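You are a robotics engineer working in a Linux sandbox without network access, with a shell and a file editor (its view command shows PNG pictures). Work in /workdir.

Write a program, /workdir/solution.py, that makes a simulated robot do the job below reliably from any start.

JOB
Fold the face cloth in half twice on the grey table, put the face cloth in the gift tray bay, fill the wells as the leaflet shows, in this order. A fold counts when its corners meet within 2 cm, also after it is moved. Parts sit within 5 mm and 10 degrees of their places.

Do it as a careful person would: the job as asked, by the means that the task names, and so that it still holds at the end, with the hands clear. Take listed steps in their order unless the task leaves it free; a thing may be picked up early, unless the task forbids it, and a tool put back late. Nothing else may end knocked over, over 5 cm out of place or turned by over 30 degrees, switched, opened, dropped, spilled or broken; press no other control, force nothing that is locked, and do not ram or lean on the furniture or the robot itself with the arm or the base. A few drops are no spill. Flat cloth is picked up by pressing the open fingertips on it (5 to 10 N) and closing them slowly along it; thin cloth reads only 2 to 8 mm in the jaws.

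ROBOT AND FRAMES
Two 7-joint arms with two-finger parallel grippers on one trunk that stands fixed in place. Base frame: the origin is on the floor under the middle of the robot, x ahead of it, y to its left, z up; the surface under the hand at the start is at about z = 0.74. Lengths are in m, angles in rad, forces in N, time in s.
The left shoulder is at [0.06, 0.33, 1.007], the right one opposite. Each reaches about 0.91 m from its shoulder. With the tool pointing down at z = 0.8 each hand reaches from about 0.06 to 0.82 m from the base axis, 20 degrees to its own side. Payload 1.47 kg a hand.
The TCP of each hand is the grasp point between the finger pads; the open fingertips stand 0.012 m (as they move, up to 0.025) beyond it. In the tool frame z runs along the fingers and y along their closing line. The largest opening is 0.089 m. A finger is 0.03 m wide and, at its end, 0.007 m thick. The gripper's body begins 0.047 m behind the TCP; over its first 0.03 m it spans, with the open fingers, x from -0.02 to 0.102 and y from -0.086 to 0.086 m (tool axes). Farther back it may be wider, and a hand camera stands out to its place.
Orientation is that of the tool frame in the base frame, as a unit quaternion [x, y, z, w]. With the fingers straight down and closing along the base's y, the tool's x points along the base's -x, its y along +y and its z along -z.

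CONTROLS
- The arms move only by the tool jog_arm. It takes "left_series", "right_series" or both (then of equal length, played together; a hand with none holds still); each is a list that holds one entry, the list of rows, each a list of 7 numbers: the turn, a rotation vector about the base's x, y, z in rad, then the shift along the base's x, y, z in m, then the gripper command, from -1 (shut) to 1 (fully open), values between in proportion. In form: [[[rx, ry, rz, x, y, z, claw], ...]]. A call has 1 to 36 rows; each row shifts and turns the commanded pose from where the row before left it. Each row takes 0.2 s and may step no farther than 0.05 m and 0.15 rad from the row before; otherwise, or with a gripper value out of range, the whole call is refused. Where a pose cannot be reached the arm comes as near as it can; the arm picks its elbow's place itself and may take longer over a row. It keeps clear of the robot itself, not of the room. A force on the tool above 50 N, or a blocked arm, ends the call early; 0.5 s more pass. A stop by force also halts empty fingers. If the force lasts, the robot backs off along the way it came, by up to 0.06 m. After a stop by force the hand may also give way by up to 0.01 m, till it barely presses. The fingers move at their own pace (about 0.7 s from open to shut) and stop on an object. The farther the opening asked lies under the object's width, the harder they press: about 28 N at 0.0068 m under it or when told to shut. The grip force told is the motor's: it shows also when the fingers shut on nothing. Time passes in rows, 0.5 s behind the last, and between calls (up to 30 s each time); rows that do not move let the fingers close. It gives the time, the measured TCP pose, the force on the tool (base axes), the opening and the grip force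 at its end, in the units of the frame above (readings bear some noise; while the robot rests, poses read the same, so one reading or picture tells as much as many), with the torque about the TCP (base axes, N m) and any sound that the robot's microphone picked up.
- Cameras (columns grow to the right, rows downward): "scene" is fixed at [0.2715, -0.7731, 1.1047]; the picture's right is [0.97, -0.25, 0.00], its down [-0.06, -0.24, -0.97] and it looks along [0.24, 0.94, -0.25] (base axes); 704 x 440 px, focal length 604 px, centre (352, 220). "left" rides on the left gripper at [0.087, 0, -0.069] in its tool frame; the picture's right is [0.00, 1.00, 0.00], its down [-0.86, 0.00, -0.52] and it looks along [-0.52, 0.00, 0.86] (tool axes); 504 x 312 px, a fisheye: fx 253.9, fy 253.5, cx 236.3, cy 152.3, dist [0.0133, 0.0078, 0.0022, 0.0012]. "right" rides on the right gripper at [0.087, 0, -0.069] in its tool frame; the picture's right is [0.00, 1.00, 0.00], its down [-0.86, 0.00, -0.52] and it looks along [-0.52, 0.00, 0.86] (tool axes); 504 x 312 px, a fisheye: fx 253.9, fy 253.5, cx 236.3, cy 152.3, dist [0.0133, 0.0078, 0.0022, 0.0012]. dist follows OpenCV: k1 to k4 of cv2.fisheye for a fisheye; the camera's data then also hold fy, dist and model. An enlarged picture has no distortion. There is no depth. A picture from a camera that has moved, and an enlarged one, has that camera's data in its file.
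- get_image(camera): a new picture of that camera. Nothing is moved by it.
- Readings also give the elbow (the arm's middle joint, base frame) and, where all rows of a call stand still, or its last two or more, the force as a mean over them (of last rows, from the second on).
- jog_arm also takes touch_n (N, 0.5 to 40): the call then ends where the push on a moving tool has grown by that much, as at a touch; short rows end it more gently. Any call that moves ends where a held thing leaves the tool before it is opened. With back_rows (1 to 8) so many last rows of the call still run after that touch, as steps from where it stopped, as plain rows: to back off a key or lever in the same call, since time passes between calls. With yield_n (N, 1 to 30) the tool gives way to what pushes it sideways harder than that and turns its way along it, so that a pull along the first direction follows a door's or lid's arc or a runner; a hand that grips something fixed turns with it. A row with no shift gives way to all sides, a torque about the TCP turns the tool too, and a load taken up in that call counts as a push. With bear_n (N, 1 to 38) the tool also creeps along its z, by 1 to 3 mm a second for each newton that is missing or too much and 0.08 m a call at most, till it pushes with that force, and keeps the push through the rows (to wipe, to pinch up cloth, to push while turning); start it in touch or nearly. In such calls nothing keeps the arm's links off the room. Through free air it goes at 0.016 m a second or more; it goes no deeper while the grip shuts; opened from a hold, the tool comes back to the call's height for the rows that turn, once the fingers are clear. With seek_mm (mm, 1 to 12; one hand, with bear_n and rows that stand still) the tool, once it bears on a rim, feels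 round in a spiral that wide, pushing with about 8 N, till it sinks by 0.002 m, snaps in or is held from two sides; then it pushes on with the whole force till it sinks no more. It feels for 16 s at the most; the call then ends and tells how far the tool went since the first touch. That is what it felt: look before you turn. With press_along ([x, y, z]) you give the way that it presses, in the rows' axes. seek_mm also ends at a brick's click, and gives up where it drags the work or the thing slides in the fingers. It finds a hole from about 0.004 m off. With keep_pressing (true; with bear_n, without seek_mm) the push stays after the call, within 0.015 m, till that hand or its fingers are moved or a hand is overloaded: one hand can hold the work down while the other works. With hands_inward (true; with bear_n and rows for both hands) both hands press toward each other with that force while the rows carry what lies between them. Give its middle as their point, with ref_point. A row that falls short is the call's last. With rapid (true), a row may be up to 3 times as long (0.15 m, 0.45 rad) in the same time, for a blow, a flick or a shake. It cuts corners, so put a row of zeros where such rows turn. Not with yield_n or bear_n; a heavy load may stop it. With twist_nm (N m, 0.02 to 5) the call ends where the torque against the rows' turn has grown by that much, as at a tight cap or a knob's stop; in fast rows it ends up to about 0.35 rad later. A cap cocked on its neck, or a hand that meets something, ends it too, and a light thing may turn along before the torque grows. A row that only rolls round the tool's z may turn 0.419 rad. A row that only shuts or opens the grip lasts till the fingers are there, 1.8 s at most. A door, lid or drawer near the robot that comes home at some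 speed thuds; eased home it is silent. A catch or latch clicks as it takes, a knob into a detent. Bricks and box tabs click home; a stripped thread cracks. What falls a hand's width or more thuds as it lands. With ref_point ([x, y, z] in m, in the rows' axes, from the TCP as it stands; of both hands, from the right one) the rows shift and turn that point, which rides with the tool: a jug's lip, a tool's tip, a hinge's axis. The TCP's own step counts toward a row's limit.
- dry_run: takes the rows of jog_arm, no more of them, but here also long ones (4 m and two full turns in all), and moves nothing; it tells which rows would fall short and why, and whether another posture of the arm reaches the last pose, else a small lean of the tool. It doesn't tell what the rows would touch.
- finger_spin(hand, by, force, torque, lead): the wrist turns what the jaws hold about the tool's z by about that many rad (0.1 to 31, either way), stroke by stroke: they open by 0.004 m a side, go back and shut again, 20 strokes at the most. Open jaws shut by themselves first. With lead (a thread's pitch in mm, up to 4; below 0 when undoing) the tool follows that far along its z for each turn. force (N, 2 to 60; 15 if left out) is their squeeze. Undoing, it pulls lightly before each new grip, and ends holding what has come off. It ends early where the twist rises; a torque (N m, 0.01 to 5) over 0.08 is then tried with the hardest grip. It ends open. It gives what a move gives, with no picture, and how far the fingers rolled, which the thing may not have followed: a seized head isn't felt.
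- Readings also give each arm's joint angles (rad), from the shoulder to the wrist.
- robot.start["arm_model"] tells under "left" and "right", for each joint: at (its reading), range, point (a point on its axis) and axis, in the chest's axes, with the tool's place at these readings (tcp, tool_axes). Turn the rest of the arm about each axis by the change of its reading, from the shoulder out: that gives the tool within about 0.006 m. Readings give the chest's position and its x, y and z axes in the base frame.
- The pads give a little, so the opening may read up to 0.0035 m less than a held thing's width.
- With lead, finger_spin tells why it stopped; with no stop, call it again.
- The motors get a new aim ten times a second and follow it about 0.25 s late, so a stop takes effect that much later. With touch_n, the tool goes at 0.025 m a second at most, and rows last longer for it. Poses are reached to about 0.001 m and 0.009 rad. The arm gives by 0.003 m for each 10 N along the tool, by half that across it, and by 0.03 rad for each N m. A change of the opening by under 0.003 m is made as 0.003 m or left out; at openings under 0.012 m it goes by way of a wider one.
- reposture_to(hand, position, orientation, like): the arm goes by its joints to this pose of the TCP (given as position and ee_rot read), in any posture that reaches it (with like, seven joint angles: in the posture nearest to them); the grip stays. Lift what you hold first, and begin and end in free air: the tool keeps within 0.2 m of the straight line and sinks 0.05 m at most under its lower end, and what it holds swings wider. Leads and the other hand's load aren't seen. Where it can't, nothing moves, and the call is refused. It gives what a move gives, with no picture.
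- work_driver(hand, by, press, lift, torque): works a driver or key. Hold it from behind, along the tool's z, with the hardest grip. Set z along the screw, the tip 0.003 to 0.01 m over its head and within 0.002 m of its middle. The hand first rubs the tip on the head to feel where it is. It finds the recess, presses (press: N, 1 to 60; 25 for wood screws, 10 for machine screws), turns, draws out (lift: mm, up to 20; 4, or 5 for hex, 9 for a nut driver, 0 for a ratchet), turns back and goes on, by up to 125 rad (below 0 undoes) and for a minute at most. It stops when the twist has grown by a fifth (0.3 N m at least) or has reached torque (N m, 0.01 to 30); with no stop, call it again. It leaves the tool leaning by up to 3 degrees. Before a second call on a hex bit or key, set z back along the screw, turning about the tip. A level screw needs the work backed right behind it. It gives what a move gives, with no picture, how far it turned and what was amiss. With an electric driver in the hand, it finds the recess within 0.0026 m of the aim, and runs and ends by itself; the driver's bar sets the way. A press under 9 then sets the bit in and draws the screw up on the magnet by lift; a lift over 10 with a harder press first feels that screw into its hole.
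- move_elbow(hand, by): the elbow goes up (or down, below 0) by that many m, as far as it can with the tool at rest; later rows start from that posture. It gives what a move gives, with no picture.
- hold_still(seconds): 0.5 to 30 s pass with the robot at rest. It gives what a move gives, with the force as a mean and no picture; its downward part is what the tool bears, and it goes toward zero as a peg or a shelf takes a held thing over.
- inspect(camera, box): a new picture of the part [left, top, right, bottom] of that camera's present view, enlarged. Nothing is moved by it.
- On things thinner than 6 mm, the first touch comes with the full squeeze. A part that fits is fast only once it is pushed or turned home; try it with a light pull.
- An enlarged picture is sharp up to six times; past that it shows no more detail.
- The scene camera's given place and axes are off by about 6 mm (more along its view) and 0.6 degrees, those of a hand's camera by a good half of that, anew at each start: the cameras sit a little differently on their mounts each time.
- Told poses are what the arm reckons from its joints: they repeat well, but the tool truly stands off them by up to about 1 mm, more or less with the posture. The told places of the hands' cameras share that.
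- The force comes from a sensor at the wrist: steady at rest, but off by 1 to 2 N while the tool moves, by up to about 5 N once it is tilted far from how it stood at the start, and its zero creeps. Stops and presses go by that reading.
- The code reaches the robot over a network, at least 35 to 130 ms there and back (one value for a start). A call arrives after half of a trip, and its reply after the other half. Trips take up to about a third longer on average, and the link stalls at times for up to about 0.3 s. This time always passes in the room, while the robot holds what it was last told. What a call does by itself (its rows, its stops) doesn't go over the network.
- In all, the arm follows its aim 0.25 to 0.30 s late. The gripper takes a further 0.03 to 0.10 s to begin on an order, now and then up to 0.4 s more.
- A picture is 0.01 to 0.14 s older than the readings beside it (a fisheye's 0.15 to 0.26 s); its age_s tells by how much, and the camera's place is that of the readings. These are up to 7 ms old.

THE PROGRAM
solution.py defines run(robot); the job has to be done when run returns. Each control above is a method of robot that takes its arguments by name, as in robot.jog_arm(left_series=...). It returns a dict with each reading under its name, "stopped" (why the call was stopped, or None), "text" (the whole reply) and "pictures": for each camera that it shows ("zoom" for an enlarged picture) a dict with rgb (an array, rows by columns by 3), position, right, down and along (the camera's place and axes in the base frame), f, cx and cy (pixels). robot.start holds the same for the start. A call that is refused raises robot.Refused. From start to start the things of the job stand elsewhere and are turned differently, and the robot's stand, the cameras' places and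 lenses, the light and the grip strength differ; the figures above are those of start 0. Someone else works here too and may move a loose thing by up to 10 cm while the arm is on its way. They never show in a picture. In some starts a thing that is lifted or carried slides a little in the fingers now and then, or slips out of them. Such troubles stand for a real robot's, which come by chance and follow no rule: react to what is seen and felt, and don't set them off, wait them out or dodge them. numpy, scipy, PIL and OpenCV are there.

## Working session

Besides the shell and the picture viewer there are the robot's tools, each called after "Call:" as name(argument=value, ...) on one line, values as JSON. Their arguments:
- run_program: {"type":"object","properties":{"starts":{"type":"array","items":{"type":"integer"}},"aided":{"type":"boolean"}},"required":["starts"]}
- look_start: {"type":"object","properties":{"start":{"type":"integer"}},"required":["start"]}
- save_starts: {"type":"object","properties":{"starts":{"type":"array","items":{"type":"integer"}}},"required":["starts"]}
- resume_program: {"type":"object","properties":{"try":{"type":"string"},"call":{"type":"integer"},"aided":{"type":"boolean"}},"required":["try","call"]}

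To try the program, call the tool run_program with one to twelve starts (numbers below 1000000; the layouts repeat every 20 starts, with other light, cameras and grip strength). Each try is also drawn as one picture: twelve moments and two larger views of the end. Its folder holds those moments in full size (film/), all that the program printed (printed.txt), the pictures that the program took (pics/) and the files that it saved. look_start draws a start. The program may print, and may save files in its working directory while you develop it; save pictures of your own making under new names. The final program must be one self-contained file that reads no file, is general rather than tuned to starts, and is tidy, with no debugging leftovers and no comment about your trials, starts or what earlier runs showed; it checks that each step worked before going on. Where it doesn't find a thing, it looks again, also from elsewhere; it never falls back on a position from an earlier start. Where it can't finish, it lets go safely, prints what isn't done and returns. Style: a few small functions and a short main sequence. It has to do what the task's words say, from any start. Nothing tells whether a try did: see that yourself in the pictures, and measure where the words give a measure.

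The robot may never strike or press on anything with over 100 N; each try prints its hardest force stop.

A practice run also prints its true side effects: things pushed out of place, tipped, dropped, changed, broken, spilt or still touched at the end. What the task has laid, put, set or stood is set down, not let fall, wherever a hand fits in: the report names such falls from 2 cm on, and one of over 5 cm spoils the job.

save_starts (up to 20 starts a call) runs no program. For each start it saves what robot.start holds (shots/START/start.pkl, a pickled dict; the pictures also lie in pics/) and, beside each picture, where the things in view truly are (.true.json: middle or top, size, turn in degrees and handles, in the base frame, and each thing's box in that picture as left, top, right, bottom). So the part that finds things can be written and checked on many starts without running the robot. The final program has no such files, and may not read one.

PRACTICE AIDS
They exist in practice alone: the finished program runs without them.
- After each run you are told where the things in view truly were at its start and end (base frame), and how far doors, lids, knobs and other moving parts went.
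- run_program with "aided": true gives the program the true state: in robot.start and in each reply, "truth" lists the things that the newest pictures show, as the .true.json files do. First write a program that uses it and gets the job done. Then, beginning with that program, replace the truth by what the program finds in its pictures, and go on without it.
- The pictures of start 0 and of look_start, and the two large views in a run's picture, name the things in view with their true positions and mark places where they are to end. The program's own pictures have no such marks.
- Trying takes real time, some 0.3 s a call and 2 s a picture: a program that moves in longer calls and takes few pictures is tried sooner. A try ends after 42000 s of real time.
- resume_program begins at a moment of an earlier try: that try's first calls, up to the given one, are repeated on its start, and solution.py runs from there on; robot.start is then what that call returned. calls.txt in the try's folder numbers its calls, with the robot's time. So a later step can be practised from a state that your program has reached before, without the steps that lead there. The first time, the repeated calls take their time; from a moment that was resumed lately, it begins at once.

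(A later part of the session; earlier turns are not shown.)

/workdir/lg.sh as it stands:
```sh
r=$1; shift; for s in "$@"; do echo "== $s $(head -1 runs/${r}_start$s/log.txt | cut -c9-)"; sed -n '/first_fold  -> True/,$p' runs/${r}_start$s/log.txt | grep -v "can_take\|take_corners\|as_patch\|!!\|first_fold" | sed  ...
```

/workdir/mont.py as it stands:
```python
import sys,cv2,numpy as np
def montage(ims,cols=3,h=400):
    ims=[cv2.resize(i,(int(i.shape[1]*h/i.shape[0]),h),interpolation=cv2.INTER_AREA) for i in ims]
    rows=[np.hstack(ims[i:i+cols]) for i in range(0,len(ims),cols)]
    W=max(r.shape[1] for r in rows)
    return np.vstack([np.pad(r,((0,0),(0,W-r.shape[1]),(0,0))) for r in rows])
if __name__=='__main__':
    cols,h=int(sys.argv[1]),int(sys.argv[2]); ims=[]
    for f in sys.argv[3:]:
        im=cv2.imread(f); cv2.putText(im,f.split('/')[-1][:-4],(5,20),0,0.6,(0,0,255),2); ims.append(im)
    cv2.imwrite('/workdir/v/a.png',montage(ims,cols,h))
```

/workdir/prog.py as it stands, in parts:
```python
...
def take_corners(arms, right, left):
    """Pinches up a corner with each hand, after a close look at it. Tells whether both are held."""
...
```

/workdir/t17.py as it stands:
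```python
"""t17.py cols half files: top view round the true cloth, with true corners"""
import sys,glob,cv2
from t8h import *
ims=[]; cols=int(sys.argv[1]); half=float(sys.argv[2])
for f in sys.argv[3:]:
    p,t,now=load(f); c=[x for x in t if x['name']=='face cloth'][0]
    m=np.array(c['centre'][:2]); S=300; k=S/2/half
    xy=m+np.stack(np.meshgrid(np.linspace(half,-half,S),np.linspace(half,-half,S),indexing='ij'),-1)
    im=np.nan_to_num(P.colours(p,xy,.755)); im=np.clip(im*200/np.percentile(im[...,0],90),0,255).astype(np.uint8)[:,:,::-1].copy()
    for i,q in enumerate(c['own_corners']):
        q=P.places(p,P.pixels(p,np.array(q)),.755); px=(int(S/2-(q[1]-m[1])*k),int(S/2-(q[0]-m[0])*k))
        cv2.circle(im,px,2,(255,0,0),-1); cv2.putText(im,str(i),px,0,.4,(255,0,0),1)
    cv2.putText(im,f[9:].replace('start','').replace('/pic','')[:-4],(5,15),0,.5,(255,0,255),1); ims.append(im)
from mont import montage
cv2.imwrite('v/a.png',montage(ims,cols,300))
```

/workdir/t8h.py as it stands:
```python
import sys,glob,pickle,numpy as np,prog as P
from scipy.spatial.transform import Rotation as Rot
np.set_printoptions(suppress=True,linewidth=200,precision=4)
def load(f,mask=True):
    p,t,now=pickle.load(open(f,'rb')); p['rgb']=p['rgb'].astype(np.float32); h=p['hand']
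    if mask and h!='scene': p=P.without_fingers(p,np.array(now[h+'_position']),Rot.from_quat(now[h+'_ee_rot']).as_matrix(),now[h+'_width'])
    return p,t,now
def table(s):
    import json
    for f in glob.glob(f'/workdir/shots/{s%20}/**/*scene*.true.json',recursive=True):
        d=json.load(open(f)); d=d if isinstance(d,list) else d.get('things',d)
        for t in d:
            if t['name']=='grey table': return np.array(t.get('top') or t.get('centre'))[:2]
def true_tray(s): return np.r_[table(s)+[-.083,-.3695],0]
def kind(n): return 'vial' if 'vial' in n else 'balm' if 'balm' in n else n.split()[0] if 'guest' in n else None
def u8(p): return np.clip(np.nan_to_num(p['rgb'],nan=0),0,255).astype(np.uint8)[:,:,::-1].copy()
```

Call:
run_program(starts=[63,65,61,68,71,79,87,70,72,96,66,69], aided=true)

```text
start 63: the program ran to its end; ended at 154 s after 91 calls; force stops 0; side effects: none; picture: runs/021_start63/film.png
truly, at the start (base frame, m): face cloth middle [0.61, 0.384, 0.76], its own corners [[0.626, 0.457, 0.743], [0.554, 0.394, 0.743], [0.586, 0.242, 0.743], [0.712, 0.444, 0.744]], 36% lying open; grey table top [0.759, 0.361, 0.74], turned -90.0 degrees; gift tray bay top [0.676, 0.14, 0.744], turned -90.0 degrees; yellow guest soap middle [0.463, 0.241, 0.752], turned -67.0 degrees; orange guest soap middle [0.444, -0.084, 0.752], turned -134.0 degrees; red guest soap middle [0.509, 0.167, 0.752], turned 169.0 degrees; purple guest soap middle [0.524, 0.06, 0.752], turned 170.0 degrees; blue guest soap middle [0.428, 0.052, 0.752], turned -47.0 degrees; green guest soap middle [0.528, 0.244, 0.752], turned -91.0 degrees; bath oil vial middle [0.411, 0.139, 0.774], turned 178.0 degrees; bath oil vial middle [0.436, -0.019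, 0.774], turned 98.0 degrees; lip balm stick middle [0.4, 0.233, 0.772], turned -170.0 degrees; lip balm stick middle [0.442, 0.181, 0.772], turned -96.0 degrees; lip balm stick middle [0.479, -0.018, 0.772], turned 16.0 degrees; yellow soap strip middle [0.649, -0.186, 0.747], turned -1.0 degrees; purple soap strip middle [0.649, -0.23, 0.747], turned 0.0 degrees
truly, at the end (base frame, m): face cloth middle [0.677, 0.148, 0.756], its own corners [[0.74, 0.216, 0.75], [0.74, 0.205, 0.767], [0.733, 0.221, 0.763], [0.731, 0.224, 0.755]], 27% lying open; grey table top [0.759, 0.361, 0.74], turned -90.0 degrees; gift tray bay top [0.676, 0.14, 0.744], turned -90.0 degrees; yellow guest soap middle [0.463, 0.241, 0.752], turned -67.0 degrees; orange guest soap middle [0.444, -0.084, 0.752], turned -134.0 degrees; red guest soap middle [0.509, 0.167, 0.752], turned 169.0 degrees; purple guest soap middle [0.524, 0.06, 0.752], turned 170.0 degrees; blue guest soap middle [0.428, 0.052, 0.752], turned -47.0 degrees; green guest soap middle [0.528, 0.244, 0.752], turned -91.0 degrees; bath oil vial middle [0.411, 0.139, 0.774], turned 178.0 degrees; bath oil vial middle [0.436, -0.019, 0.774], turned 98.0 degrees; lip balm stick middle [0.467, 0.115, 0.772], turned -170.0 degrees; lip balm stick middle [0.442, 0.181, 0.772], turned -96.0 degrees; lip balm stick middle [0.479, -0.018, 0.772], turned 16.0 degrees; gift tray middle [0.676, 0.063, 0.752], turned -90.0 degrees; gift leaflet middle [0.903, 0.093, 0.873], turned -88.0 degrees

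start 65: the program ran to its end; ended at 141 s after 83 calls; force stops 0; side effects: none; picture: runs/021_start65/film.png
truly, at the start (base frame, m): face cloth middle [0.66, 0.334, 0.76], its own corners [[0.676, 0.407, 0.743], [0.604, 0.344, 0.743], [0.636, 0.193, 0.743], [0.762, 0.394, 0.744]], 36% lying open; grey table top [0.809, 0.311, 0.74], turned -90.0 degrees; gift tray bay top [0.726, 0.091, 0.744], turned -90.0 degrees; yellow guest soap middle [0.448, 0.199, 0.752], turned -61.0 degrees; orange guest soap middle [0.483, 0.058, 0.752], turned 109.0 degrees; red guest soap middle [0.527, 0.186, 0.752], turned 51.0 degrees; purple guest soap middle [0.5, -0.133, 0.752], turned 105.0 degrees; blue guest soap middle [0.58, 0.029, 0.752], turned -26.0 degrees; green guest soap middle [0.569, -0.047, 0.752], turned -19.0 degrees; bath oil vial middle [0.53, 0.118, 0.774], turned -94.0 degrees; bath oil vial middle [0.505, -0.079, 0.774], turned -17.0 degrees; lip balm stick middle [0.487, 0.116, 0.772], turned -113.0 degrees; lip balm stick middle [0.557, -0.124, 0.772], turned 95.0 degrees; lip balm stick middle [0.505, -0.008, 0.772], turned 20.0 degrees; yellow soap strip middle [0.699, -0.236, 0.747], turned -1.0 degrees; purple soap strip middle [0.699, -0.279, 0.747], turned 0.0 degrees
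truly, at the end (base frame, m): face cloth middle [0.726, 0.111, 0.756], its own corners [[0.792, 0.181, 0.748], [0.788, 0.162, 0.769], [0.785, 0.177, 0.77], [0.791, 0.181, 0.767]], 26% lying open; grey table top [0.809, 0.311, 0.74], turned -90.0 degrees; gift tray bay top [0.726, 0.091, 0.744], turned -90.0 degrees; yellow guest soap middle [0.448, 0.199, 0.752], turned -61.0 degrees; orange guest soap middle [0.483, 0.058, 0.752], turned 109.0 degrees; red guest soap middle [0.527, 0.186, 0.752], turned 51.0 degrees; purple guest soap middle [0.5, -0.133, 0.752], turned 105.0 degrees; blue guest soap middle [0.58, 0.029, 0.752], turned -26.0 degrees; green guest soap middle [0.569, -0.047, 0.752], turned -19.0 degrees; bath oil vial middle [0.53, 0.118, 0.774], turned -94.0 degrees; bath oil vial middle [0.505, -0.079, 0.774], turned -17.0 degrees; lip balm stick middle [0.487, 0.116, 0.772], turned -113.0 degrees; lip balm stick middle [0.557, -0.124, 0.772], turned 95.0 degrees; lip balm stick middle [0.505, -0.008, 0.772], turned 20.0 degrees; gift tray middle [0.726, 0.013, 0.752], turned -90.0 degrees; gift leaflet middle [0.987, 0.08, 0.873], turned -101.0 degrees

start 61: the program crashed; ended at 52 s after 35 calls; force stops 0; side effects: none; picture: runs/021_start61/film.png
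truly, at the start (base frame, m): face cloth middle [0.66, 0.234, 0.76], its own corners [[0.676, 0.307, 0.743], [0.604, 0.244, 0.743], [0.636, 0.093, 0.743], [0.762, 0.294, 0.744]], 36% lying open; grey table top [0.809, 0.211, 0.74], turned -90.0 degrees; gift tray bay top [0.726, -0.009, 0.744], turned -90.0 degrees; yellow guest soap middle [0.579, 0.034, 0.752], turned 156.0 degrees; orange guest soap middle [0.525, -0.276, 0.752], turned 79.0 degrees; red guest soap middle [0.568, 0.101, 0.752], turned -31.0 degrees; purple guest soap middle [0.497, 0.105, 0.752], turned -23.0 degrees; blue guest soap middle [0.516, -0.14, 0.752], turned 87.0 degrees; green guest soap middle [0.54, -0.044, 0.752], turned -143.0 degrees; bath oil vial middle [0.569, -0.222, 0.774], turned 165.0 degrees; bath oil vial middle [0.47, -0.245, 0.774], turned 148.0 degrees; lip balm stick middle [0.568, -0.128, 0.772], turned 81.0 degrees; lip balm stick middle [0.463, -0.183, 0.772], turned -126.0 degrees; lip balm stick middle [0.463, -0.071, 0.772], turned 82.0 degrees; yellow soap strip middle [0.699, -0.336, 0.747], turned -1.0 degrees; purple soap strip middle [0.699, -0.379, 0.747], turned 0.0 degrees
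truly, at the end (base frame, m): face cloth middle [0.532, 0.327, 0.756], its own corners [[0.508, 0.405, 0.747], [0.468, 0.31, 0.743], [0.584, 0.188, 0.743], [0.628, 0.418, 0.745]], 41% lying open; grey table top [0.809, 0.211, 0.74], turned -90.0 degrees; gift tray bay top [0.726, -0.009, 0.744], turned -90.0 degrees; yellow guest soap middle [0.579, 0.034, 0.752], turned 156.0 degrees; orange guest soap middle [0.525, -0.276, 0.752], turned 79.0 degrees; red guest soap middle [0.568, 0.101, 0.752], turned -31.0 degrees; purple guest soap middle [0.497, 0.105, 0.752], turned -23.0 degrees; blue guest soap middle [0.516, -0.14, 0.752], turned 87.0 degrees; green guest soap middle [0.54, -0.044, 0.752], turned -143.0 degrees; bath oil vial middle [0.569, -0.222, 0.774], turned 165.0 degrees; bath oil vial middle [0.47, -0.245, 0.774], turned 148.0 degrees; lip balm stick middle [0.568, -0.128, 0.772], turned 81.0 degrees; lip balm stick middle [0.463, -0.183, 0.772], turned -126.0 degrees; lip balm stick middle [0.463, -0.071, 0.772], turned 82.0 degrees; gift tray middle [0.726, -0.087, 0.752], turned -90.0 degrees; yellow soap strip middle [0.699, -0.336, 0.747], turned -1.0 degrees
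Traceback (most recent call last):
  File "solution.py", line 30, in run
    P.fold_cloth(scene)
    ~~~~~~~~~~~~^^^^^^^
  File "/workdir/prog.py", line 978, in fold_cloth
    done = take_corners(arms, *pair) and first_fold(scene, start)
           ~~~~~~~~~~~~^^^^^^^^^^^^^
  File "/workdir/prog.py", line 848, in take_corners
    picture = arms.picture(hand, at_height(corner.at, TABLE), 0.08)
  File "/workdir/dev.py", line 57, in g
    p=f(self,hand,point,radius)
  File "/workdir/dev.py", line 37, in g
    p=f(self,hand,point,radius); q=dict(p,rgb=np.clip(p['rgb'],0,400).astype(np.float16),point=np.array(point))
  File "/workdir/prog.py", line 205, in picture
    picture = self.robot.inspect(camera=hand, box=[int(v) for v in box])["pictures"]["zoom"]
              ~~~~~~~~~~~~~~~~~~^^^^^^^^^^^^^^^^^^^^^^^^^^^^^^^^^^^^^^^^
  File "/workdir/dev.py", line 12, in f
    t=time.time(); r=getattr(s._r,n)(**k); s.t=r.get('time',s.t); s.n+=1
                     ~~~~~~~~~~~~~~~^^^^^
Refused: the box must be [left, top, right, bottom]

start 68: the program ran to its end; ended at 154 s after 91 calls; force stops 0; side effects: none; picture: runs/021_start68/film.png
truly, at the start (base frame, m): face cloth middle [0.61, 0.234, 0.76], its own corners [[0.626, 0.307, 0.743], [0.554, 0.244, 0.743], [0.586, 0.093, 0.743], [0.712, 0.294, 0.744]], 36% lying open; grey table top [0.759, 0.211, 0.74], turned -90.0 degrees; gift tray bay top [0.676, -0.009, 0.744], turned -90.0 degrees; yellow guest soap middle [0.492, 0.019, 0.752], turned 163.0 degrees; orange guest soap middle [0.412, -0.001, 0.752], turned 79.0 degrees; red guest soap middle [0.521, 0.103, 0.752], turned 167.0 degrees; purple guest soap middle [0.441, -0.249, 0.752], turned -121.0 degrees; blue guest soap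 middle [0.433, -0.171, 0.752], turned -123.0 degrees; green guest soap middle [0.484, -0.107, 0.752], turned 81.0 degrees; bath oil vial middle [0.405, 0.172, 0.774], turned -11.0 degrees; bath oil vial middle [0.512, -0.037, 0.774], turned -44.0 degrees; lip balm stick middle [0.521, -0.229, 0.772], turned -156.0 degrees; lip balm stick middle [0.533, -0.104, 0.772], turned 28.0 degrees; lip balm stick middle [0.427, -0.096, 0.772], turned 53.0 degrees; yellow soap strip middle [0.649, -0.336, 0.747], turned -1.0 degrees; gift tray middle [0.676, -0.087, 0.752], turned -90.0 degrees
truly, at the end (base frame, m): face cloth middle [0.674, 0.004, 0.756], its own corners [[0.737, 0.078, 0.748], [0.743, 0.05, 0.768], [0.739, 0.068, 0.763], [0.733, 0.08, 0.759]], 27% lying open; grey table top [0.759, 0.211, 0.74], turned -90.0 degrees; gift tray bay top [0.676, -0.009, 0.744], turned -90.0 degrees; yellow guest soap middle [0.492, 0.019, 0.752], turned 163.0 degrees; orange guest soap middle [0.412, -0.001, 0.752], turned 79.0 degrees; red guest soap middle [0.521, 0.103, 0.752], turned 167.0 degrees; purple guest soap middle [0.441, -0.249, 0.752], turned -121.0 degrees; blue guest soap middle [0.433, -0.171, 0.752], turned -123.0 degrees; green guest soap middle [0.484, -0.107, 0.752], turned 81.0 degrees; bath oil vial middle [0.415, 0.064, 0.774], turned -10.0 degrees; bath oil vial middle [0.512, -0.037, 0.774], turned -44.0 degrees; lip balm stick middle [0.521, -0.229, 0.772], turned -156.0 degrees; lip balm stick middle [0.533, -0.104, 0.772], turned 28.0 degrees; lip balm stick middle [0.427, -0.096, 0.772], turned 53.0 degrees; gift tray middle [0.676, -0.087, 0.752], turned -90.0 degrees; orange soap strip middle [0.649, -0.466, 0.747], turned -1.0 degrees

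start 71: the program ran to its end; ended at 146 s after 91 calls; force stops 0; side effects: none; picture: runs/021_start71/film.png
truly, at the start (base frame, m): face cloth middle [0.56, 0.234, 0.76], its own corners [[0.576, 0.307, 0.743], [0.504, 0.244, 0.743], [0.536, 0.093, 0.743], [0.662, 0.294, 0.744]], 36% lying open; grey table top [0.709, 0.211, 0.74], turned -90.0 degrees; gift tray bay top [0.626, -0.009, 0.744], turned -90.0 degrees; yellow guest soap middle [0.476, -0.032, 0.752], turned 1.0 degrees; orange guest soap middle [0.385, 0.022, 0.752], turned 155.0 degrees; red guest soap middle [0.362, 0.19, 0.752], turned -159.0 degrees; purple guest soap middle [0.472, 0.07, 0.752], turned 50.0 degrees; blue guest soap middle [0.411, -0.241, 0.752], turned -146.0 degrees; green guest soap middle [0.41, -0.069, 0.752], turned -4.0 degrees; bath oil vial middle [0.474, -0.231, 0.774], turned -50.0 degrees; bath oil vial middle [0.38, -0.131, 0.774], turned 3.0 degrees; lip balm stick middle [0.484, -0.185, 0.772], turned 3.0 degrees; lip balm stick middle [0.369, -0.178, 0.772], turned 106.0 degrees; lip balm stick middle [0.411, -0.175, 0.772], turned 35.0 degrees; yellow soap strip middle [0.599, -0.336, 0.747], turned -1.0 degrees; purple soap strip middle [0.599, -0.38, 0.747], turned 0.0 degrees
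truly, at the end (base frame, m): face cloth middle [0.627, 0.002, 0.756], its own corners [[0.693, 0.069, 0.748], [0.691, 0.058, 0.767], [0.688, 0.074, 0.761], [0.684, 0.075, 0.753]], 26% lying open; grey table top [0.709, 0.211, 0.74], turned -90.0 degrees; gift tray bay top [0.626, -0.009, 0.744], turned -90.0 degrees; yellow guest soap middle [0.476, -0.032, 0.752], turned 1.0 degrees; orange guest soap middle [0.385, 0.022, 0.752], turned 155.0 degrees; red guest soap middle [0.471, -0.099, 0.752], turned -159.0 degrees; purple guest soap middle [0.472, 0.07, 0.752], turned 50.0 degrees; blue guest soap middle [0.411, -0.241, 0.752], turned -146.0 degrees; green guest soap middle [0.41, -0.069, 0.752], turned -4.0 degrees; bath oil vial middle [0.474, -0.231, 0.774], turned -50.0 degrees; bath oil vial middle [0.38, -0.131, 0.774], turned 3.0 degrees; lip balm stick middle [0.484, -0.185, 0.772], turned 3.0 degrees; lip balm stick middle [0.369, -0.178, 0.772], turned 106.0 degrees; lip balm stick middle [0.411, -0.175, 0.772], turned 35.0 degrees; gift tray middle [0.626, -0.087, 0.752], turned -90.0 degrees; orange soap strip middle [0.599, -0.467, 0.747], turned -1.0 degrees

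start 79: the program ran to its end; ended at 169 s after 99 calls; force stops 0; side effects: none; picture: runs/021_start79/film.png
truly, at the start (base frame, m): face cloth middle [0.56, 0.334, 0.76], its own corners [[0.576, 0.407, 0.743], [0.504, 0.344, 0.743], [0.536, 0.193, 0.743], [0.662, 0.394, 0.744]], 36% lying open; grey table top [0.709, 0.311, 0.74], turned -90.0 degrees; gift tray bay top [0.626, 0.091, 0.744], turned -90.0 degrees; yellow guest soap middle [0.464, 0.094, 0.752], turned 76.0 degrees; orange guest soap middle [0.403, 0.067, 0.752], turned 85.0 degrees; red guest soap middle [0.362, 0.191, 0.752], turned -151.0 degrees; purple guest soap middle [0.487, -0.084, 0.752], turned 104.0 degrees; blue guest soap middle [0.343, -0.005, 0.752], turned 61.0 degrees; green guest soap middle [0.427, -0.013, 0.752], turned 97.0 degrees; bath oil vial middle [0.379, 0.122, 0.774], turned 147.0 degrees; bath oil vial middle [0.364, -0.104, 0.774], turned 82.0 degrees; lip balm stick middle [0.451, 0.15, 0.772], turned -87.0 degrees; lip balm stick middle [0.476, 0.302, 0.772], turned -79.0 degrees; lip balm stick middle [0.458, 0.202, 0.772], turned -67.0 degrees; gift tray middle [0.626, 0.013, 0.752], turned -90.0 degrees; yellow soap strip middle [0.599, -0.236, 0.747], turned -1.0 degrees
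truly, at the end (base frame, m): face cloth middle [0.624, 0.094, 0.756], its own corners [[0.68, 0.167, 0.747], [0.688, 0.152, 0.768], [0.683, 0.168, 0.761], [0.68, 0.17, 0.756]], 26% lying open; grey table top [0.709, 0.311, 0.74], turned -90.0 degrees; gift tray bay top [0.626, 0.091, 0.744], turned -90.0 degrees; yellow guest soap middle [0.464, 0.094, 0.752], turned 76.0 degrees; orange guest soap middle [0.403, 0.067, 0.752], turned 85.0 degrees; red guest soap middle [0.362, 0.191, 0.752], turned -151.0 degrees; purple guest soap middle [0.487, -0.084, 0.752], turned 104.0 degrees; blue guest soap middle [0.343, -0.005, 0.752], turned 61.0 degrees; green guest soap middle [0.427, -0.013, 0.752], turned 97.0 degrees; bath oil vial middle [0.379, 0.122, 0.774], turned 147.0 degrees; bath oil vial middle [0.364, -0.104, 0.774], turned 82.0 degrees; lip balm stick middle [0.451, 0.15, 0.772], turned -87.0 degrees; lip balm stick middle [0.422, -0.079, 0.772], turned -79.0 degrees; lip balm stick middle [0.482, 0.033, 0.772], turned -67.0 degrees; gift tray middle [0.626, 0.013, 0.752], turned -90.0 degrees; red soap strip middle [0.599, -0.454, 0.747], turned 1.0 degrees

start 87: the program ran to its end; ended at 131 s after 83 calls; force stops 0; side effects: none; picture: runs/021_start87/film.png
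truly, at the start (base frame, m): face cloth middle [0.56, 0.284, 0.76], its own corners [[0.576, 0.357, 0.743], [0.504, 0.294, 0.743], [0.536, 0.143, 0.743], [0.662, 0.344, 0.744]], 36% lying open; grey table top [0.709, 0.261, 0.74], turned -90.0 degrees; gift tray bay top [0.626, 0.041, 0.744], turned -90.0 degrees; yellow guest soap middle [0.475, 0.143, 0.752], turned -92.0 degrees; orange guest soap middle [0.374, -0.003, 0.752], turned -148.0 degrees; red guest soap middle [0.407, 0.144, 0.752], turned 48.0 degrees; purple guest soap middle [0.473, -0.158, 0.752], turned 107.0 degrees; blue guest soap middle [0.41, -0.125, 0.752], turned 88.0 degrees; green guest soap middle [0.479, 0.007, 0.752], turned 90.0 degrees; bath oil vial middle [0.424, 0.071, 0.774], turned -85.0 degrees; bath oil vial middle [0.365, -0.183, 0.774], turned 40.0 degrees; lip balm stick middle [0.459, -0.042, 0.772], turned 154.0 degrees; lip balm stick middle [0.43, 0.016, 0.772], turned -109.0 degrees; lip balm stick middle [0.4, -0.076, 0.772], turned 54.0 degrees; yellow soap strip middle [0.599, -0.286, 0.747], turned -1.0 degrees; gift tray middle [0.626, -0.037, 0.752], turned -90.0 degrees
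truly, at the end (base frame, m): face cloth middle [0.623, 0.055, 0.757], its own corners [[0.684, 0.124, 0.748], [0.698, 0.109, 0.765], [0.686, 0.125, 0.761], [0.673, 0.129, 0.754]], 28% lying open; grey table top [0.709, 0.261, 0.74], turned -90.0 degrees; gift tray bay top [0.626, 0.041, 0.744], turned -90.0 degrees; yellow guest soap middle [0.475, 0.143, 0.752], turned -92.0 degrees; orange guest soap middle [0.374, -0.003, 0.752], turned -148.0 degrees; red guest soap middle [0.407, 0.144, 0.752], turned 48.0 degrees; purple guest soap middle [0.473, -0.158, 0.752], turned 107.0 degrees; blue guest soap middle [0.41, -0.125, 0.752], turned 88.0 degrees; green guest soap middle [0.479, 0.007, 0.752], turned 90.0 degrees; bath oil vial middle [0.424, 0.071, 0.774], turned -85.0 degrees; bath oil vial middle [0.365, -0.183, 0.774], turned 40.0 degrees; lip balm stick middle [0.459, -0.042, 0.772], turned 154.0 degrees; lip balm stick middle [0.43, 0.016, 0.772], turned -109.0 degrees; lip balm stick middle [0.4, -0.076, 0.772], turned 54.0 degrees; gift tray middle [0.626, -0.037, 0.752], turned -90.0 degrees; blue soap strip middle [0.599, -0.46, 0.747], turned 0.0 degrees

start 70: the program ran to its end; ended at 161 s after 99 calls; force stops 0; side effects: none; picture: runs/021_start70/film.png
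truly, at the start (base frame, m): face cloth middle [0.51, 0.234, 0.76], its own corners [[0.526, 0.307, 0.743], [0.454, 0.244, 0.743], [0.486, 0.093, 0.743], [0.612, 0.294, 0.744]], 36% lying open; grey table top [0.659, 0.211, 0.74], turned -90.0 degrees; gift tray bay top [0.576, -0.009, 0.744], turned -90.0 degrees; yellow guest soap middle [0.422, 0.025, 0.752], turned 76.0 degrees; orange guest soap middle [0.343, 0.006, 0.752], turned -145.0 degrees; red guest soap middle [0.357, 0.084, 0.752], turned 97.0 degrees; purple guest soap middle [0.422, -0.217, 0.752], turned -167.0 degrees; blue guest soap middle [0.359, -0.186, 0.752], turned 91.0 degrees; green guest soap middle [0.365, -0.107, 0.752], turned 85.0 degrees; bath oil vial middle [0.442, 0.105, 0.774], turned 73.0 degrees; bath oil vial middle [0.405, -0.052, 0.774], turned -52.0 degrees; lip balm stick middle [0.307, 0.151, 0.772], turned 24.0 degrees; lip balm stick middle [0.305, -0.262, 0.772], turned 177.0 degrees; lip balm stick middle [0.303, -0.137, 0.772], turned -89.0 degrees; yellow soap strip middle [0.549, -0.336, 0.747], turned -1.0 degrees; purple soap strip middle [0.549, -0.38, 0.747], turned 0.0 degrees
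truly, at the end (base frame, m): face cloth middle [0.576, 0.015, 0.757], its own corners [[0.64, 0.081, 0.758], [0.637, 0.065, 0.771], [0.637, 0.079, 0.774], [0.637, 0.089, 0.771]], 26% lying open; grey table top [0.659, 0.211, 0.74], turned -90.0 degrees; gift tray bay top [0.576, -0.009, 0.744], turned -90.0 degrees; yellow guest soap middle [0.422, 0.025, 0.752], turned 76.0 degrees; orange guest soap middle [0.343, 0.006, 0.752], turned -145.0 degrees; red guest soap middle [0.357, 0.084, 0.752], turned 97.0 degrees; purple guest soap middle [0.422, -0.217, 0.752], turned -167.0 degrees; blue guest soap middle [0.359, -0.186, 0.752], turned 91.0 degrees; green guest soap middle [0.365, -0.107, 0.752], turned 85.0 degrees; bath oil vial middle [0.32, -0.058, 0.774], turned 73.0 degrees; bath oil vial middle [0.405, -0.052, 0.774], turned -52.0 degrees; lip balm stick middle [0.429, -0.106, 0.772], turned 23.0 degrees; lip balm stick middle [0.305, -0.262, 0.772], turned 177.0 degrees; lip balm stick middle [0.303, -0.137, 0.772], turned -89.0 degrees; gift tray middle [0.576, -0.087, 0.752], turned -90.0 degrees; orange soap strip middle [0.549, -0.467, 0.747], turned -1.0 degrees

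start 72: the program ran to its end; ended at 149 s after 91 calls; force stops 0; side effects: none; picture: runs/021_start72/film.png
truly, at the start (base frame, m): face cloth middle [0.56, 0.234, 0.76], its own corners [[0.576, 0.307, 0.743], [0.504, 0.244, 0.743], [0.536, 0.092, 0.743], [0.662, 0.294, 0.744]], 36% lying open; grey table top [0.709, 0.211, 0.74], turned -90.0 degrees; gift tray bay top [0.626, -0.01, 0.744], turned -90.0 degrees; yellow guest soap middle [0.473, 0.092, 0.752], turned 48.0 degrees; orange guest soap middle [0.435, -0.038, 0.752], turned 85.0 degrees; red guest soap middle [0.399, 0.079, 0.752], turned 90.0 degrees; purple guest soap middle [0.446, 0.02, 0.752], turned 174.0 degrees; blue guest soap middle [0.392, -0.149, 0.752], turned -87.0 degrees; green guest soap middle [0.478, -0.152, 0.752], turned 115.0 degrees; bath oil vial middle [0.363, -0.008, 0.774], turned 147.0 degrees; bath oil vial middle [0.445, -0.232, 0.774], turned -109.0 degrees; lip balm stick middle [0.351, 0.077, 0.772], turned -33.0 degrees; lip balm stick middle [0.378, -0.235, 0.772], turned -155.0 degrees; lip balm stick middle [0.362, -0.102, 0.772], turned 166.0 degrees; yellow soap strip middle [0.599, -0.336, 0.747], turned -1.0 degrees; purple soap strip middle [0.599, -0.38, 0.747], turned 0.0 degrees
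truly, at the end (base frame, m): face cloth middle [0.627, -0.001, 0.756], its own corners [[0.688, 0.066, 0.75], [0.693, 0.054, 0.768], [0.689, 0.069, 0.764], [0.686, 0.073, 0.757]], 26% lying open; grey table top [0.709, 0.211, 0.74], turned -90.0 degrees; gift tray bay top [0.626, -0.01, 0.744], turned -90.0 degrees; yellow guest soap middle [0.473, 0.092, 0.752], turned 48.0 degrees; orange guest soap middle [0.435, -0.038, 0.752], turned 85.0 degrees; red guest soap middle [0.399, 0.079, 0.752], turned 90.0 degrees; purple guest soap middle [0.446, 0.02, 0.752], turned 174.0 degrees; blue guest soap middle [0.392, -0.149, 0.752], turned -87.0 degrees; green guest soap middle [0.478, -0.152, 0.752], turned 115.0 degrees; bath oil vial middle [0.363, -0.008, 0.774], turned 147.0 degrees; bath oil vial middle [0.445, -0.232, 0.774], turned -109.0 degrees; lip balm stick middle [0.48, -0.084, 0.772], turned -30.0 degrees; lip balm stick middle [0.378, -0.235, 0.772], turned -155.0 degrees; lip balm stick middle [0.362, -0.102, 0.772], turned 166.0 degrees; gift tray middle [0.626, -0.087, 0.752], turned -90.0 degrees; orange soap strip middle [0.599, -0.467, 0.747], turned -1.0 degrees

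start 96: the program ran to its end; ended at 135 s after 83 calls; force stops 0; side effects: none; picture: runs/021_start96/film.png
truly, at the start (base frame, m): face cloth middle [0.51, 0.334, 0.76], its own corners [[0.526, 0.407, 0.743], [0.454, 0.344, 0.743], [0.486, 0.192, 0.743], [0.612, 0.394, 0.744]], 36% lying open; grey table top [0.659, 0.311, 0.74], turned -90.0 degrees; gift tray bay top [0.576, 0.09, 0.744], turned -90.0 degrees; yellow guest soap middle [0.423, 0.161, 0.752], turned -26.0 degrees; orange guest soap middle [0.419, 0.073, 0.752], turned 154.0 degrees; red guest soap middle [0.346, 0.123, 0.752], turned 100.0 degrees; purple guest soap middle [0.43, -0.136, 0.752], turned 94.0 degrees; blue guest soap middle [0.327, -0.055, 0.752], turned -40.0 degrees; green guest soap middle [0.329, -0.129, 0.752], turned -83.0 degrees; bath oil vial middle [0.3, 0.176, 0.774], turned -124.0 degrees; bath oil vial middle [0.441, -0.059, 0.774], turned -50.0 degrees; lip balm stick middle [0.385, -0.019, 0.772], turned 168.0 degrees; lip balm stick middle [0.363, 0.037, 0.772], turned -24.0 degrees; lip balm stick middle [0.313, 0.002, 0.772], turned -119.0 degrees; gift tray middle [0.576, 0.013, 0.752], turned -90.0 degrees; yellow soap strip middle [0.549, -0.236, 0.747], turned -1.0 degrees
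truly, at the end (base frame, m): face cloth middle [0.575, 0.09, 0.756], its own corners [[0.641, 0.153, 0.749], [0.639, 0.146, 0.769], [0.636, 0.162, 0.762], [0.64, 0.158, 0.756]], 27% lying open; grey table top [0.659, 0.311, 0.74], turned -90.0 degrees; gift tray bay top [0.576, 0.09, 0.744], turned -90.0 degrees; yellow guest soap middle [0.423, 0.161, 0.752], turned -26.0 degrees; orange guest soap middle [0.419, 0.073, 0.752], turned 154.0 degrees; red guest soap middle [0.346, 0.123, 0.752], turned 100.0 degrees; purple guest soap middle [0.43, -0.136, 0.752], turned 94.0 degrees; blue guest soap middle [0.327, -0.055, 0.752], turned -40.0 degrees; green guest soap middle [0.329, -0.129, 0.752], turned -83.0 degrees; bath oil vial middle [0.3, 0.176, 0.774], turned -124.0 degrees; bath oil vial middle [0.441, -0.059, 0.774], turned -50.0 degrees; lip balm stick middle [0.385, -0.019, 0.772], turned 168.0 degrees; lip balm stick middle [0.363, 0.037, 0.772], turned -24.0 degrees; lip balm stick middle [0.313, 0.002, 0.772], turned -119.0 degrees; gift tray middle [0.576, 0.013, 0.752], turned -90.0 degrees; red soap strip middle [0.549, -0.454, 0.747], turned 1.0 degrees

start 66: the program ran to its end; ended at 153 s after 91 calls; force stops 0; side effects: none; picture: runs/021_start66/film.png
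truly, at the start (base frame, m): face cloth middle [0.66, 0.334, 0.76], its own corners [[0.676, 0.407, 0.743], [0.604, 0.344, 0.743], [0.636, 0.193, 0.743], [0.762, 0.394, 0.744]], 36% lying open; grey table top [0.809, 0.311, 0.74], turned -90.0 degrees; gift tray bay top [0.726, 0.091, 0.744], turned -90.0 degrees; yellow guest soap middle [0.476, 0.134, 0.752], turned 97.0 degrees; orange guest soap middle [0.54, 0.046, 0.752], turned -81.0 degrees; red guest soap middle [0.571, 0.127, 0.752], turned -24.0 degrees; purple guest soap middle [0.586, -0.137, 0.752], turned -163.0 degrees; blue guest soap middle [0.459, -0.03, 0.752], turned 6.0 degrees; green guest soap middle [0.557, -0.02, 0.752], turned -103.0 degrees; bath oil vial middle [0.53, -0.085, 0.774], turned 2.0 degrees; bath oil vial middle [0.457, -0.141, 0.774], turned 156.0 degrees; lip balm stick middle [0.555, 0.197, 0.772], turned 36.0 degrees; lip balm stick middle [0.511, -0.165, 0.772], turned -50.0 degrees; lip balm stick middle [0.462, 0.083, 0.772], turned -50.0 degrees; yellow soap strip middle [0.699, -0.236, 0.747], turned -1.0 degrees; purple soap strip middle [0.699, -0.279, 0.747], turned 0.0 degrees
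truly, at the end (base frame, m): face cloth middle [0.726, 0.1, 0.757], its own corners [[0.789, 0.165, 0.748], [0.795, 0.158, 0.766], [0.79, 0.17, 0.761], [0.776, 0.176, 0.753]], 26% lying open; grey table top [0.809, 0.311, 0.74], turned -90.0 degrees; gift tray bay top [0.726, 0.091, 0.744], turned -90.0 degrees; yellow guest soap middle [0.476, 0.134, 0.752], turned 97.0 degrees; orange guest soap middle [0.54, 0.046, 0.752], turned -81.0 degrees; red guest soap middle [0.571, 0.127, 0.752], turned -24.0 degrees; purple guest soap middle [0.586, -0.137, 0.752], turned -163.0 degrees; blue guest soap middle [0.459, -0.03, 0.752], turned 6.0 degrees; green guest soap middle [0.557, -0.02, 0.752], turned -103.0 degrees; bath oil vial middle [0.53, -0.085, 0.774], turned 2.0 degrees; bath oil vial middle [0.457, -0.141, 0.774], turned 156.0 degrees; lip balm stick middle [0.528, 0.17, 0.772], turned 36.0 degrees; lip balm stick middle [0.511, -0.165, 0.772], turned -50.0 degrees; lip balm stick middle [0.462, 0.083, 0.772], turned -50.0 degrees; gift tray middle [0.726, 0.013, 0.752], turned -90.0 degrees; red soap strip middle [0.699, -0.453, 0.747], turned 1.0 degrees

start 69: the program ran to its end; ended at 174 s after 99 calls; force stops 0; side effects: none; picture: runs/021_start69/film.png
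truly, at the start (base frame, m): face cloth middle [0.56, 0.284, 0.76], its own corners [[0.576, 0.357, 0.743], [0.504, 0.294, 0.743], [0.536, 0.143, 0.743], [0.662, 0.344, 0.744]], 36% lying open; grey table top [0.709, 0.261, 0.74], turned -90.0 degrees; gift tray bay top [0.626, 0.041, 0.744], turned -90.0 degrees; yellow guest soap middle [0.485, 0.047, 0.752], turned 71.0 degrees; orange guest soap middle [0.379, -0.011, 0.752], turned -50.0 degrees; red guest soap middle [0.346, 0.123, 0.752], turned 153.0 degrees; purple guest soap middle [0.48, -0.149, 0.752], turned -2.0 degrees; blue guest soap middle [0.412, -0.16, 0.752], turned 104.0 degrees; green guest soap middle [0.423, -0.085, 0.752], turned -86.0 degrees; bath oil vial middle [0.419, 0.132, 0.774], turned 90.0 degrees; bath oil vial middle [0.351, -0.117, 0.774], turned -85.0 degrees; lip balm stick middle [0.486, 0.152, 0.772], turned -148.0 degrees; lip balm stick middle [0.472, 0.104, 0.772], turned -137.0 degrees; lip balm stick middle [0.478, -0.075, 0.772], turned 31.0 degrees; yellow soap strip middle [0.599, -0.286, 0.747], turned -1.0 degrees; purple soap strip middle [0.599, -0.33, 0.747], turned 0.0 degrees
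truly, at the end (base frame, m): face cloth middle [0.621, 0.047, 0.757], its own corners [[0.684, 0.105, 0.747], [0.682, 0.107, 0.767], [0.686, 0.119, 0.763], [0.685, 0.114, 0.757]], 28% lying open; grey table top [0.709, 0.261, 0.74], turned -90.0 degrees; gift tray bay top [0.626, 0.041, 0.744], turned -90.0 degrees; yellow guest soap middle [0.485, 0.047, 0.752], turned 71.0 degrees; orange guest soap middle [0.379, -0.011, 0.752], turned -50.0 degrees; red guest soap middle [0.346, 0.123, 0.752], turned 153.0 degrees; purple guest soap middle [0.48, -0.149, 0.752], turned -2.0 degrees; blue guest soap middle [0.412, -0.16, 0.752], turned 104.0 degrees; green guest soap middle [0.423, -0.085, 0.752], turned -86.0 degrees; bath oil vial middle [0.416, 0.115, 0.774], turned 90.0 degrees; bath oil vial middle [0.351, -0.117, 0.774], turned -85.0 degrees; lip balm stick middle [0.42, 0.056, 0.772], turned -148.0 degrees; lip balm stick middle [0.472, 0.104, 0.772], turned -137.0 degrees; lip balm stick middle [0.478, -0.075, 0.772], turned 31.0 degrees; gift tray middle [0.626, -0.037, 0.752], turned -90.0 degrees; blue soap strip middle [0.599, -0.46, 0.747], turned 0.0 degrees
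```

```bash
cd /workdir
for s in 63 71 72 65 79 96 87 66 68 70 69; do echo "== $s $(head -1 runs/021_start$s/log.txt | cut -c9-) $(grep 'edge err' runs/021_start$s/log.txt)"; sed -n '/edge err/,$p' runs/021_start$s/log.txt | grep -v "as_patch\|edge err\|take_edge" | sed 's/^ *//; s/open //; s/SPREAD/S/; s/ t[0-9.]* l / /; s/ 0\.[0-9]* top / ^/; s/  */ /g; s/tip\[[^]]*\]//; s/at [-0-9,]*://' | awk 'NR==1||NR==2||NR==3||NR==4||NR==5||NR==7||NR==8||NR>=9'| cut -c1-100| tr '\n' ';'; echo; done; tail -8 runs/021_start61/texts.txt | cut -c1-330; f=""; for s in 63 71 72 65 79 96 87 66 68 70 69; do f="$f $(ls runs/021_start$s/pic_*.pkl | tail -1)"; done; python3 t17.py 4 0.12 $f
```

```text
== 63 A edge err -3.9
pic 61 -228,264,5 -236,-12,3 -242,-5,9 -240,266,9 ^21;pic 69  3,3,5 4,-10,23 0,3,19 -6,6,11 S 18/22 ^36;pic 76  0,3,-10 8,3,20 -4,-1,11 -5,-6,-4 S 15/31 ^29;slid off [ 2. -4.];mv 80 w11.5  |  -1,4,1 9,3,23 -2,-1,19 -5,-5,7 S 16/24 ^31 ;mv 85 w10.4  |  -5,17,149 11,-18,162 4,-8,170 -9,7,162 S 38/40 ^176 ;mv 87 w10.4  |  4,3,19 5,-11,38 -1,1,41 -6,6,34 S 20/23 ^58 ;pic 90  4,-1,10 4,-12,27 -3,4,23 -5,7,15 S 21/24 ^41;bay off [4. 8.];
== 71 A edge err -3.0
pic 61 -222,260,3 -231,-16,3 -228,-8,8 -235,261,9 ^20;pic 69  3,2,3 2,-9,22 2,4,17 -8,3,9 S 15/21 ^35;pic 76  1,3,-8 8,2,19 -5,2,9 -3,-7,-1 S 14/27 ^30;slid off [ 1. -0.];mv 80 w10.7  |  -1,2,4 9,2,22 -3,1,18 -3,-6,9 S 14/20 ^32 ;mv 85 w9.9  |  -6,17,154 7,-18,166 6,-8,172 -8,8,164 S 37/39 ^182 ;mv 87 w9.9  |  2,3,26 3,-11,41 1,2,43 -5,6,38 S 18/20 ^61 ;pic 90  4,0,8 2,-11,27 -1,5,21 -5,6,13 S 18/23 ^38;bay off [ 1. 11.];
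== 72 A edge err -4.4
pic 61 -225,265,6 -210,-12,3 -210,-1,10 -231,269,15 ^21;pic 69  -2,1,6 4,-8,25 5,3,21 -7,6,12 S 17/22 ^36;pic 76  2,-2,-7 7,5,17 -4,5,9 -6,-7,-2 S 17/25 ^30;slid off [ 1. -1.];mv 80 w11.7  |  1,-2,1 7,5,22 -3,4,18 -6,-6,10 S 17/22 ^32 ;mv 85 w10.5  |  -9,13,159 8,-13,168 7,-6,173 -6,8,170 S 31/32 ^180 ;mv 87 w10.8  |  -4,3,28 4,-9,44 2,1,45 -3,6,41 S 16/21 ^59 ;pic 90  -1,1,10 4,-11,28 0,4,24 -3,8,17 S 20/23 ^36;bay off [2. 9.];
== 65 B edge err -4.3
pic 53 -226,256,4 -215,-21,3 -215,-12,10 -233,259,13 ^20;pic 61  2,0,4 1,-7,26 2,4,21 -3,3,14 S 11/23 ^37;pic 68  8,2,-20 2,0,11 -7,1,-3 -3,-3,-10 S 15/31 ^31;slid off [2. 1.];mv 72 w13.1  |  8,-2,-19 5,3,30 -9,4,21 -5,-3,-7 S 18/49 ^35 ;mv 77 w11.6  |  -8,19,150 9,-28,186 9,-8,190 -10,19,159 S 50/61 ^190 ;mv 79 w11.6  |  -12,4,7 13,-14,56 10,3,47 -11,9,17 S 33/57 ^62 ;pic 82  3,6,8 -1,-13,29 -4,2,30 2,6,27 S 19/28 ^33;bay off [-2. 22.];
== 79 B edge err -2.9
pic 69 -224,259,5 -212,-18,3 -215,-11,10 -230,260,15 ^20;pic 77  0,-1,5 3,-6,26 2,6,20 -5,2,13 S 12/21 ^35;pic 84  3,0,-2 5,3,21 -6,2,12 -1,-5,6 S 11/23 ^32;slid off [ 5. -1.];mv 88 w10.3  |  3,-1,2 6,4,23 -6,1,18 -1,-3,11 S 12/21 ^34 ;mv 93 w9.7  |  -8,17,157 7,-19,176 5,-3,181 -3,7,169 S 39/43 ^185 ;mv 95 w9.7  |  -7,7,25 6,-12,53 5,1,53 -4,5,37 S 23/36 ^65 ;pic 98  -3,3,7 5,-12,28 0,4,21 -3,6,16 S 19/27 ^37;bay off [-1. 7.];
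== 96 B edge err -4.8
pic 53 -224,263,5 -229,-14,3 -224,-6,8 -228,265,10 ^21;pic 61  1,0,5 1,-8,27 2,5,21 -3,3,11 S 13/23 ^37;pic 68  2,0,-10 5,2,16 -6,1,3 -3,-2,-4 S 11/26 ^32;slid off [ 4. -2.];mv 72 w10.9  |  2,0,2 7,0,24 -5,1,18 -3,-1,8 S 12/22 ^33 ;mv 77 w10.0  |  -6,20,154 3,-25,175 3,-10,181 -1,16,160 S 45/50 ^181 ;mv 79 w10.0  |  -2,3,22 1,-12,54 0,2,54 1,7,29 S 19/35 ^59 ;pic 82  2,-2,9 0,-9,29 -3,7,22 1,3,16 S 16/21 ^35;bay off [-1. -1.];
== 87 C edge err -3.4
pic 53 -225,265,4 -216,-10,3 -224,-4,10 -237,264,13 ^20;pic 61  2,20,4 -1,-61,41 7,21,20 -9,19,10 S 82/89 ^53;pic 68  -1,-2,-7 8,13,17 -5,3,8 -2,-13,0 S 27/32 ^32;slid off [ 1. -7.];mv 72 w11.2  |  -2,-3,4 8,12,28 -3,3,20 -2,-12,15 S 26/30 ^38 ;mv 77 w10.1  |  -11,28,153 15,-24,180 5,-13,187 -9,9,172 S 58/64 ^187 ;mv 79 w10.1  |  -5,11,27 13,-13,54 4,-7,59 -13,7,41 S 32/40 ^62 ;pic 82  -1,2,8 13,-13,25 1,3,21 -12,7,14 S 32/33 ^40;bay off [ 2. 15.];
== 66 C edge err -5.2
pic 61 -227,266,5 -227,-8,3 -238,-1,11 -243,270,8 ^22;pic 69  1,1,5 8,-8,22 3,2,16 -14,6,9 S 26/29 ^35;pic 76  0,2,-3 6,8,18 -3,3,9 -5,-13,-1 S 23/30 ^32;slid off [ 3. -4.];mv 80 w11.5  |  -1,1,7 7,8,26 -1,3,24 -6,-12,13 S 23/27 ^34 ;mv 85 w10.4  |  -5,19,160 10,-25,182 8,-10,184 -13,14,170 S 46/51 ^184 ;mv 87 w10.4  |  0,2,25 6,-10,47 5,-2,47 -13,8,38 S 26/27 ^57 ;pic 90  2,-2,8 8,-9,26 3,3,21 -11,9,13 S 26/29 ^38;bay off [ 4. 14.];
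== 68 D edge err -3.8
pic 61 -227,256,4 -221,-22,3 -225,-14,10 -234,258,15 ^20;pic 69  1,2,4 4,-10,26 2,2,21 -5,5,14 S 17/25 ^35;pic 76  7,1,-21 5,4,15 -6,2,3 -5,-6,-10 S 14/36 ^29;slid off [ 4. -5.];mv 80 w13.7  |  8,-5,-20 6,6,24 -6,4,16 -9,-6,3 S 19/45 ^32 ;mv 85 w11.5  |  -20,21,143 14,-21,172 11,-8,178 -5,7,174 S 54/61 ^185 ;mv 87 w11.5  |  -18,8,10 14,-15,45 11,-2,47 -5,8,43 S 39/52 ^63 ;pic 90  -1,9,8 5,-19,28 1,-1,23 -5,11,19 S 31/34 ^37;bay off [-1. 14.];
== 70 D edge err -3.6
pic 69 -217,244,3 -212,-32,3 -211,-24,9 -222,249,8 ^20;pic 77  0,0,3 2,-9,23 3,4,19 -3,5,8 S 14/22 ^37;pic 84  6,0,-19 4,2,13 -7,2,1 -2,-3,-14 S 13/32 ^30;slid off [2. 0.];mv 88 w12.9  |  8,-5,-20 3,8,20 -10,7,13 0,-9,-14 S 21/42 ^34 ;mv 93 w11.8  |  -16,14,138 15,-33,184 16,5,178 -16,14,146 S 56/72 ^187 ;mv 95 w11.8  |  -18,3,7 15,-14,53 18,6,46 -17,5,15 S 37/59 ^64 ;pic 98  2,2,18 -1,-14,31 -1,0,34 -1,10,31 S 24/24 ^40;bay off [-1. 25.];
== 69 D edge err -6.3
pic 69 -225,262,3 -215,-16,3 -204,-2,3 -227,267,15 ^20;pic 77  0,-4,3 -5,-2,25 4,6,23 0,1,14 S 12/22 ^40;pic 84  8,0,-7 1,-4,15 -7,3,10 -2,-1,3 S 15/23 ^33;slid off [2. 3.];mv 88 w11.2  |  7,-1,-4 2,-4,19 -6,4,14 -1,1,6 S 13/23 ^34 ;mv 93 w9.9  |  -7,10,146 2,-16,172 8,-2,172 -1,6,158 S 27/37 ^187 ;mv 95 w9.9  |  -2,-3,20 -3,-5,48 5,5,44 2,2,35 S 12/28 ^64 ;pic 98  0,-6,7 -2,-4,27 2,8,23 1,3,17 S 14/21 ^38;bay off [-6. 7.];
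27 jog_arm real 27.5 {'left_series': 2, 'touch_n': 5} time: 40.9 | left_position: [0.6416, 0.2812, 0.7832] | left_ft_force: [0.0, 0.2, 3.0] | left_width: 0.05 | left_gripper_force: 0.5 | right_position: [0.7047, -0.143, 0.8784] | right_ft_force: [-0.5, 0.3, 0.2] | right_width: 0.0888 | right_gripper_force: 0.1 | stopped in row 2
28 jog_arm real 36.9 {'left_series': 3, 'bear_n': 7, 'press_along': [0, 0, -1]} time: 43.0 | left_position: [0.6431, 0.2808, 0.7839] | left_ft_force: [1.4, -0.2, 8.3] | left_mean force: [0.98, -0.68, 6.55] | left_width: 0.0164 | left_gripper_force: 25.9 | right_position: [0.7047, -0.143, 0.8784] | right_ft_force: [-0.4, 0.3, 0.0
29 jog_arm real 33.5 {'left_series': 6} time: 44.8 | left_position: [0.5011, 0.3613, 0.7875] | left_ft_force: [1.6, -1.0, 6.4] | left_width: 0.0141 | left_gripper_force: 19.9 | right_position: [0.7048, -0.1431, 0.8784] | right_ft_force: [-0.2, 0.5, 0.0] | right_width: 0.0888 | right_gripper_force: 0.0
30 jog_arm real 40.3 {'left_series': 4} time: 48.0 | left_position: [0.4984, 0.3619, 0.8737] | left_ft_force: [-0.2, -0.5, 0.1] | left_width: 0.0496 | left_gripper_force: 0.1 | right_position: [0.7057, -0.1423, 0.8784] | right_ft_force: [-0.4, 0.4, 0.0] | right_width: 0.0888 | right_gripper_force: 0.0
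31 jog_arm real 4.6 {'left_series': 7, 'rapid': True} time: 50.0 | left_position: [0.4503, 0.3041, 1.0591] | left_ft_force: [0.3, -0.9, 0.1] | left_width: 0.0888 | left_gripper_force: 0.0 | right_position: [0.7057, -0.1427, 0.8784] | right_ft_force: [0.0, 0.6, 0.1] | right_width: 0.0888 | right_gripper_force: 0.0
32 inspect real 1.3 {'camera': 'left', 'box': [87, 0, 386, 252]} 1.30 times; it has an f, cx and cy of its own
33 jog_arm real 3.6 {'right_series': 9, 'left_series': 9, 'rapid': True} time: 51.5 | left_position: [0.4714, 0.3197, 1.0396] | left_ft_force: [0.1, -0.2, 0.2] | left_width: 0.0397 | left_gripper_force: 0.1 | right_position: [0.7054, -0.1388, 0.879] | right_ft_force: [-0.5, 0.5, 0.2] | right_width: 0.0403 | right_gripper_force: 
34 jog_arm real 2.0 {'right_series': 16, 'left_series': 16} time: 52.3 | left_position: [0.4814, 0.3249, 1.0257] | left_ft_force: [-0.1, -0.5, 0.1] | left_width: 0.0397 | left_gripper_force: 0.2 | right_position: [0.7048, -0.1336, 0.8792] | right_ft_force: [-0.3, 0.3, 0.2] | right_width: 0.0403 | right_gripper_force: 0.0 | right
```

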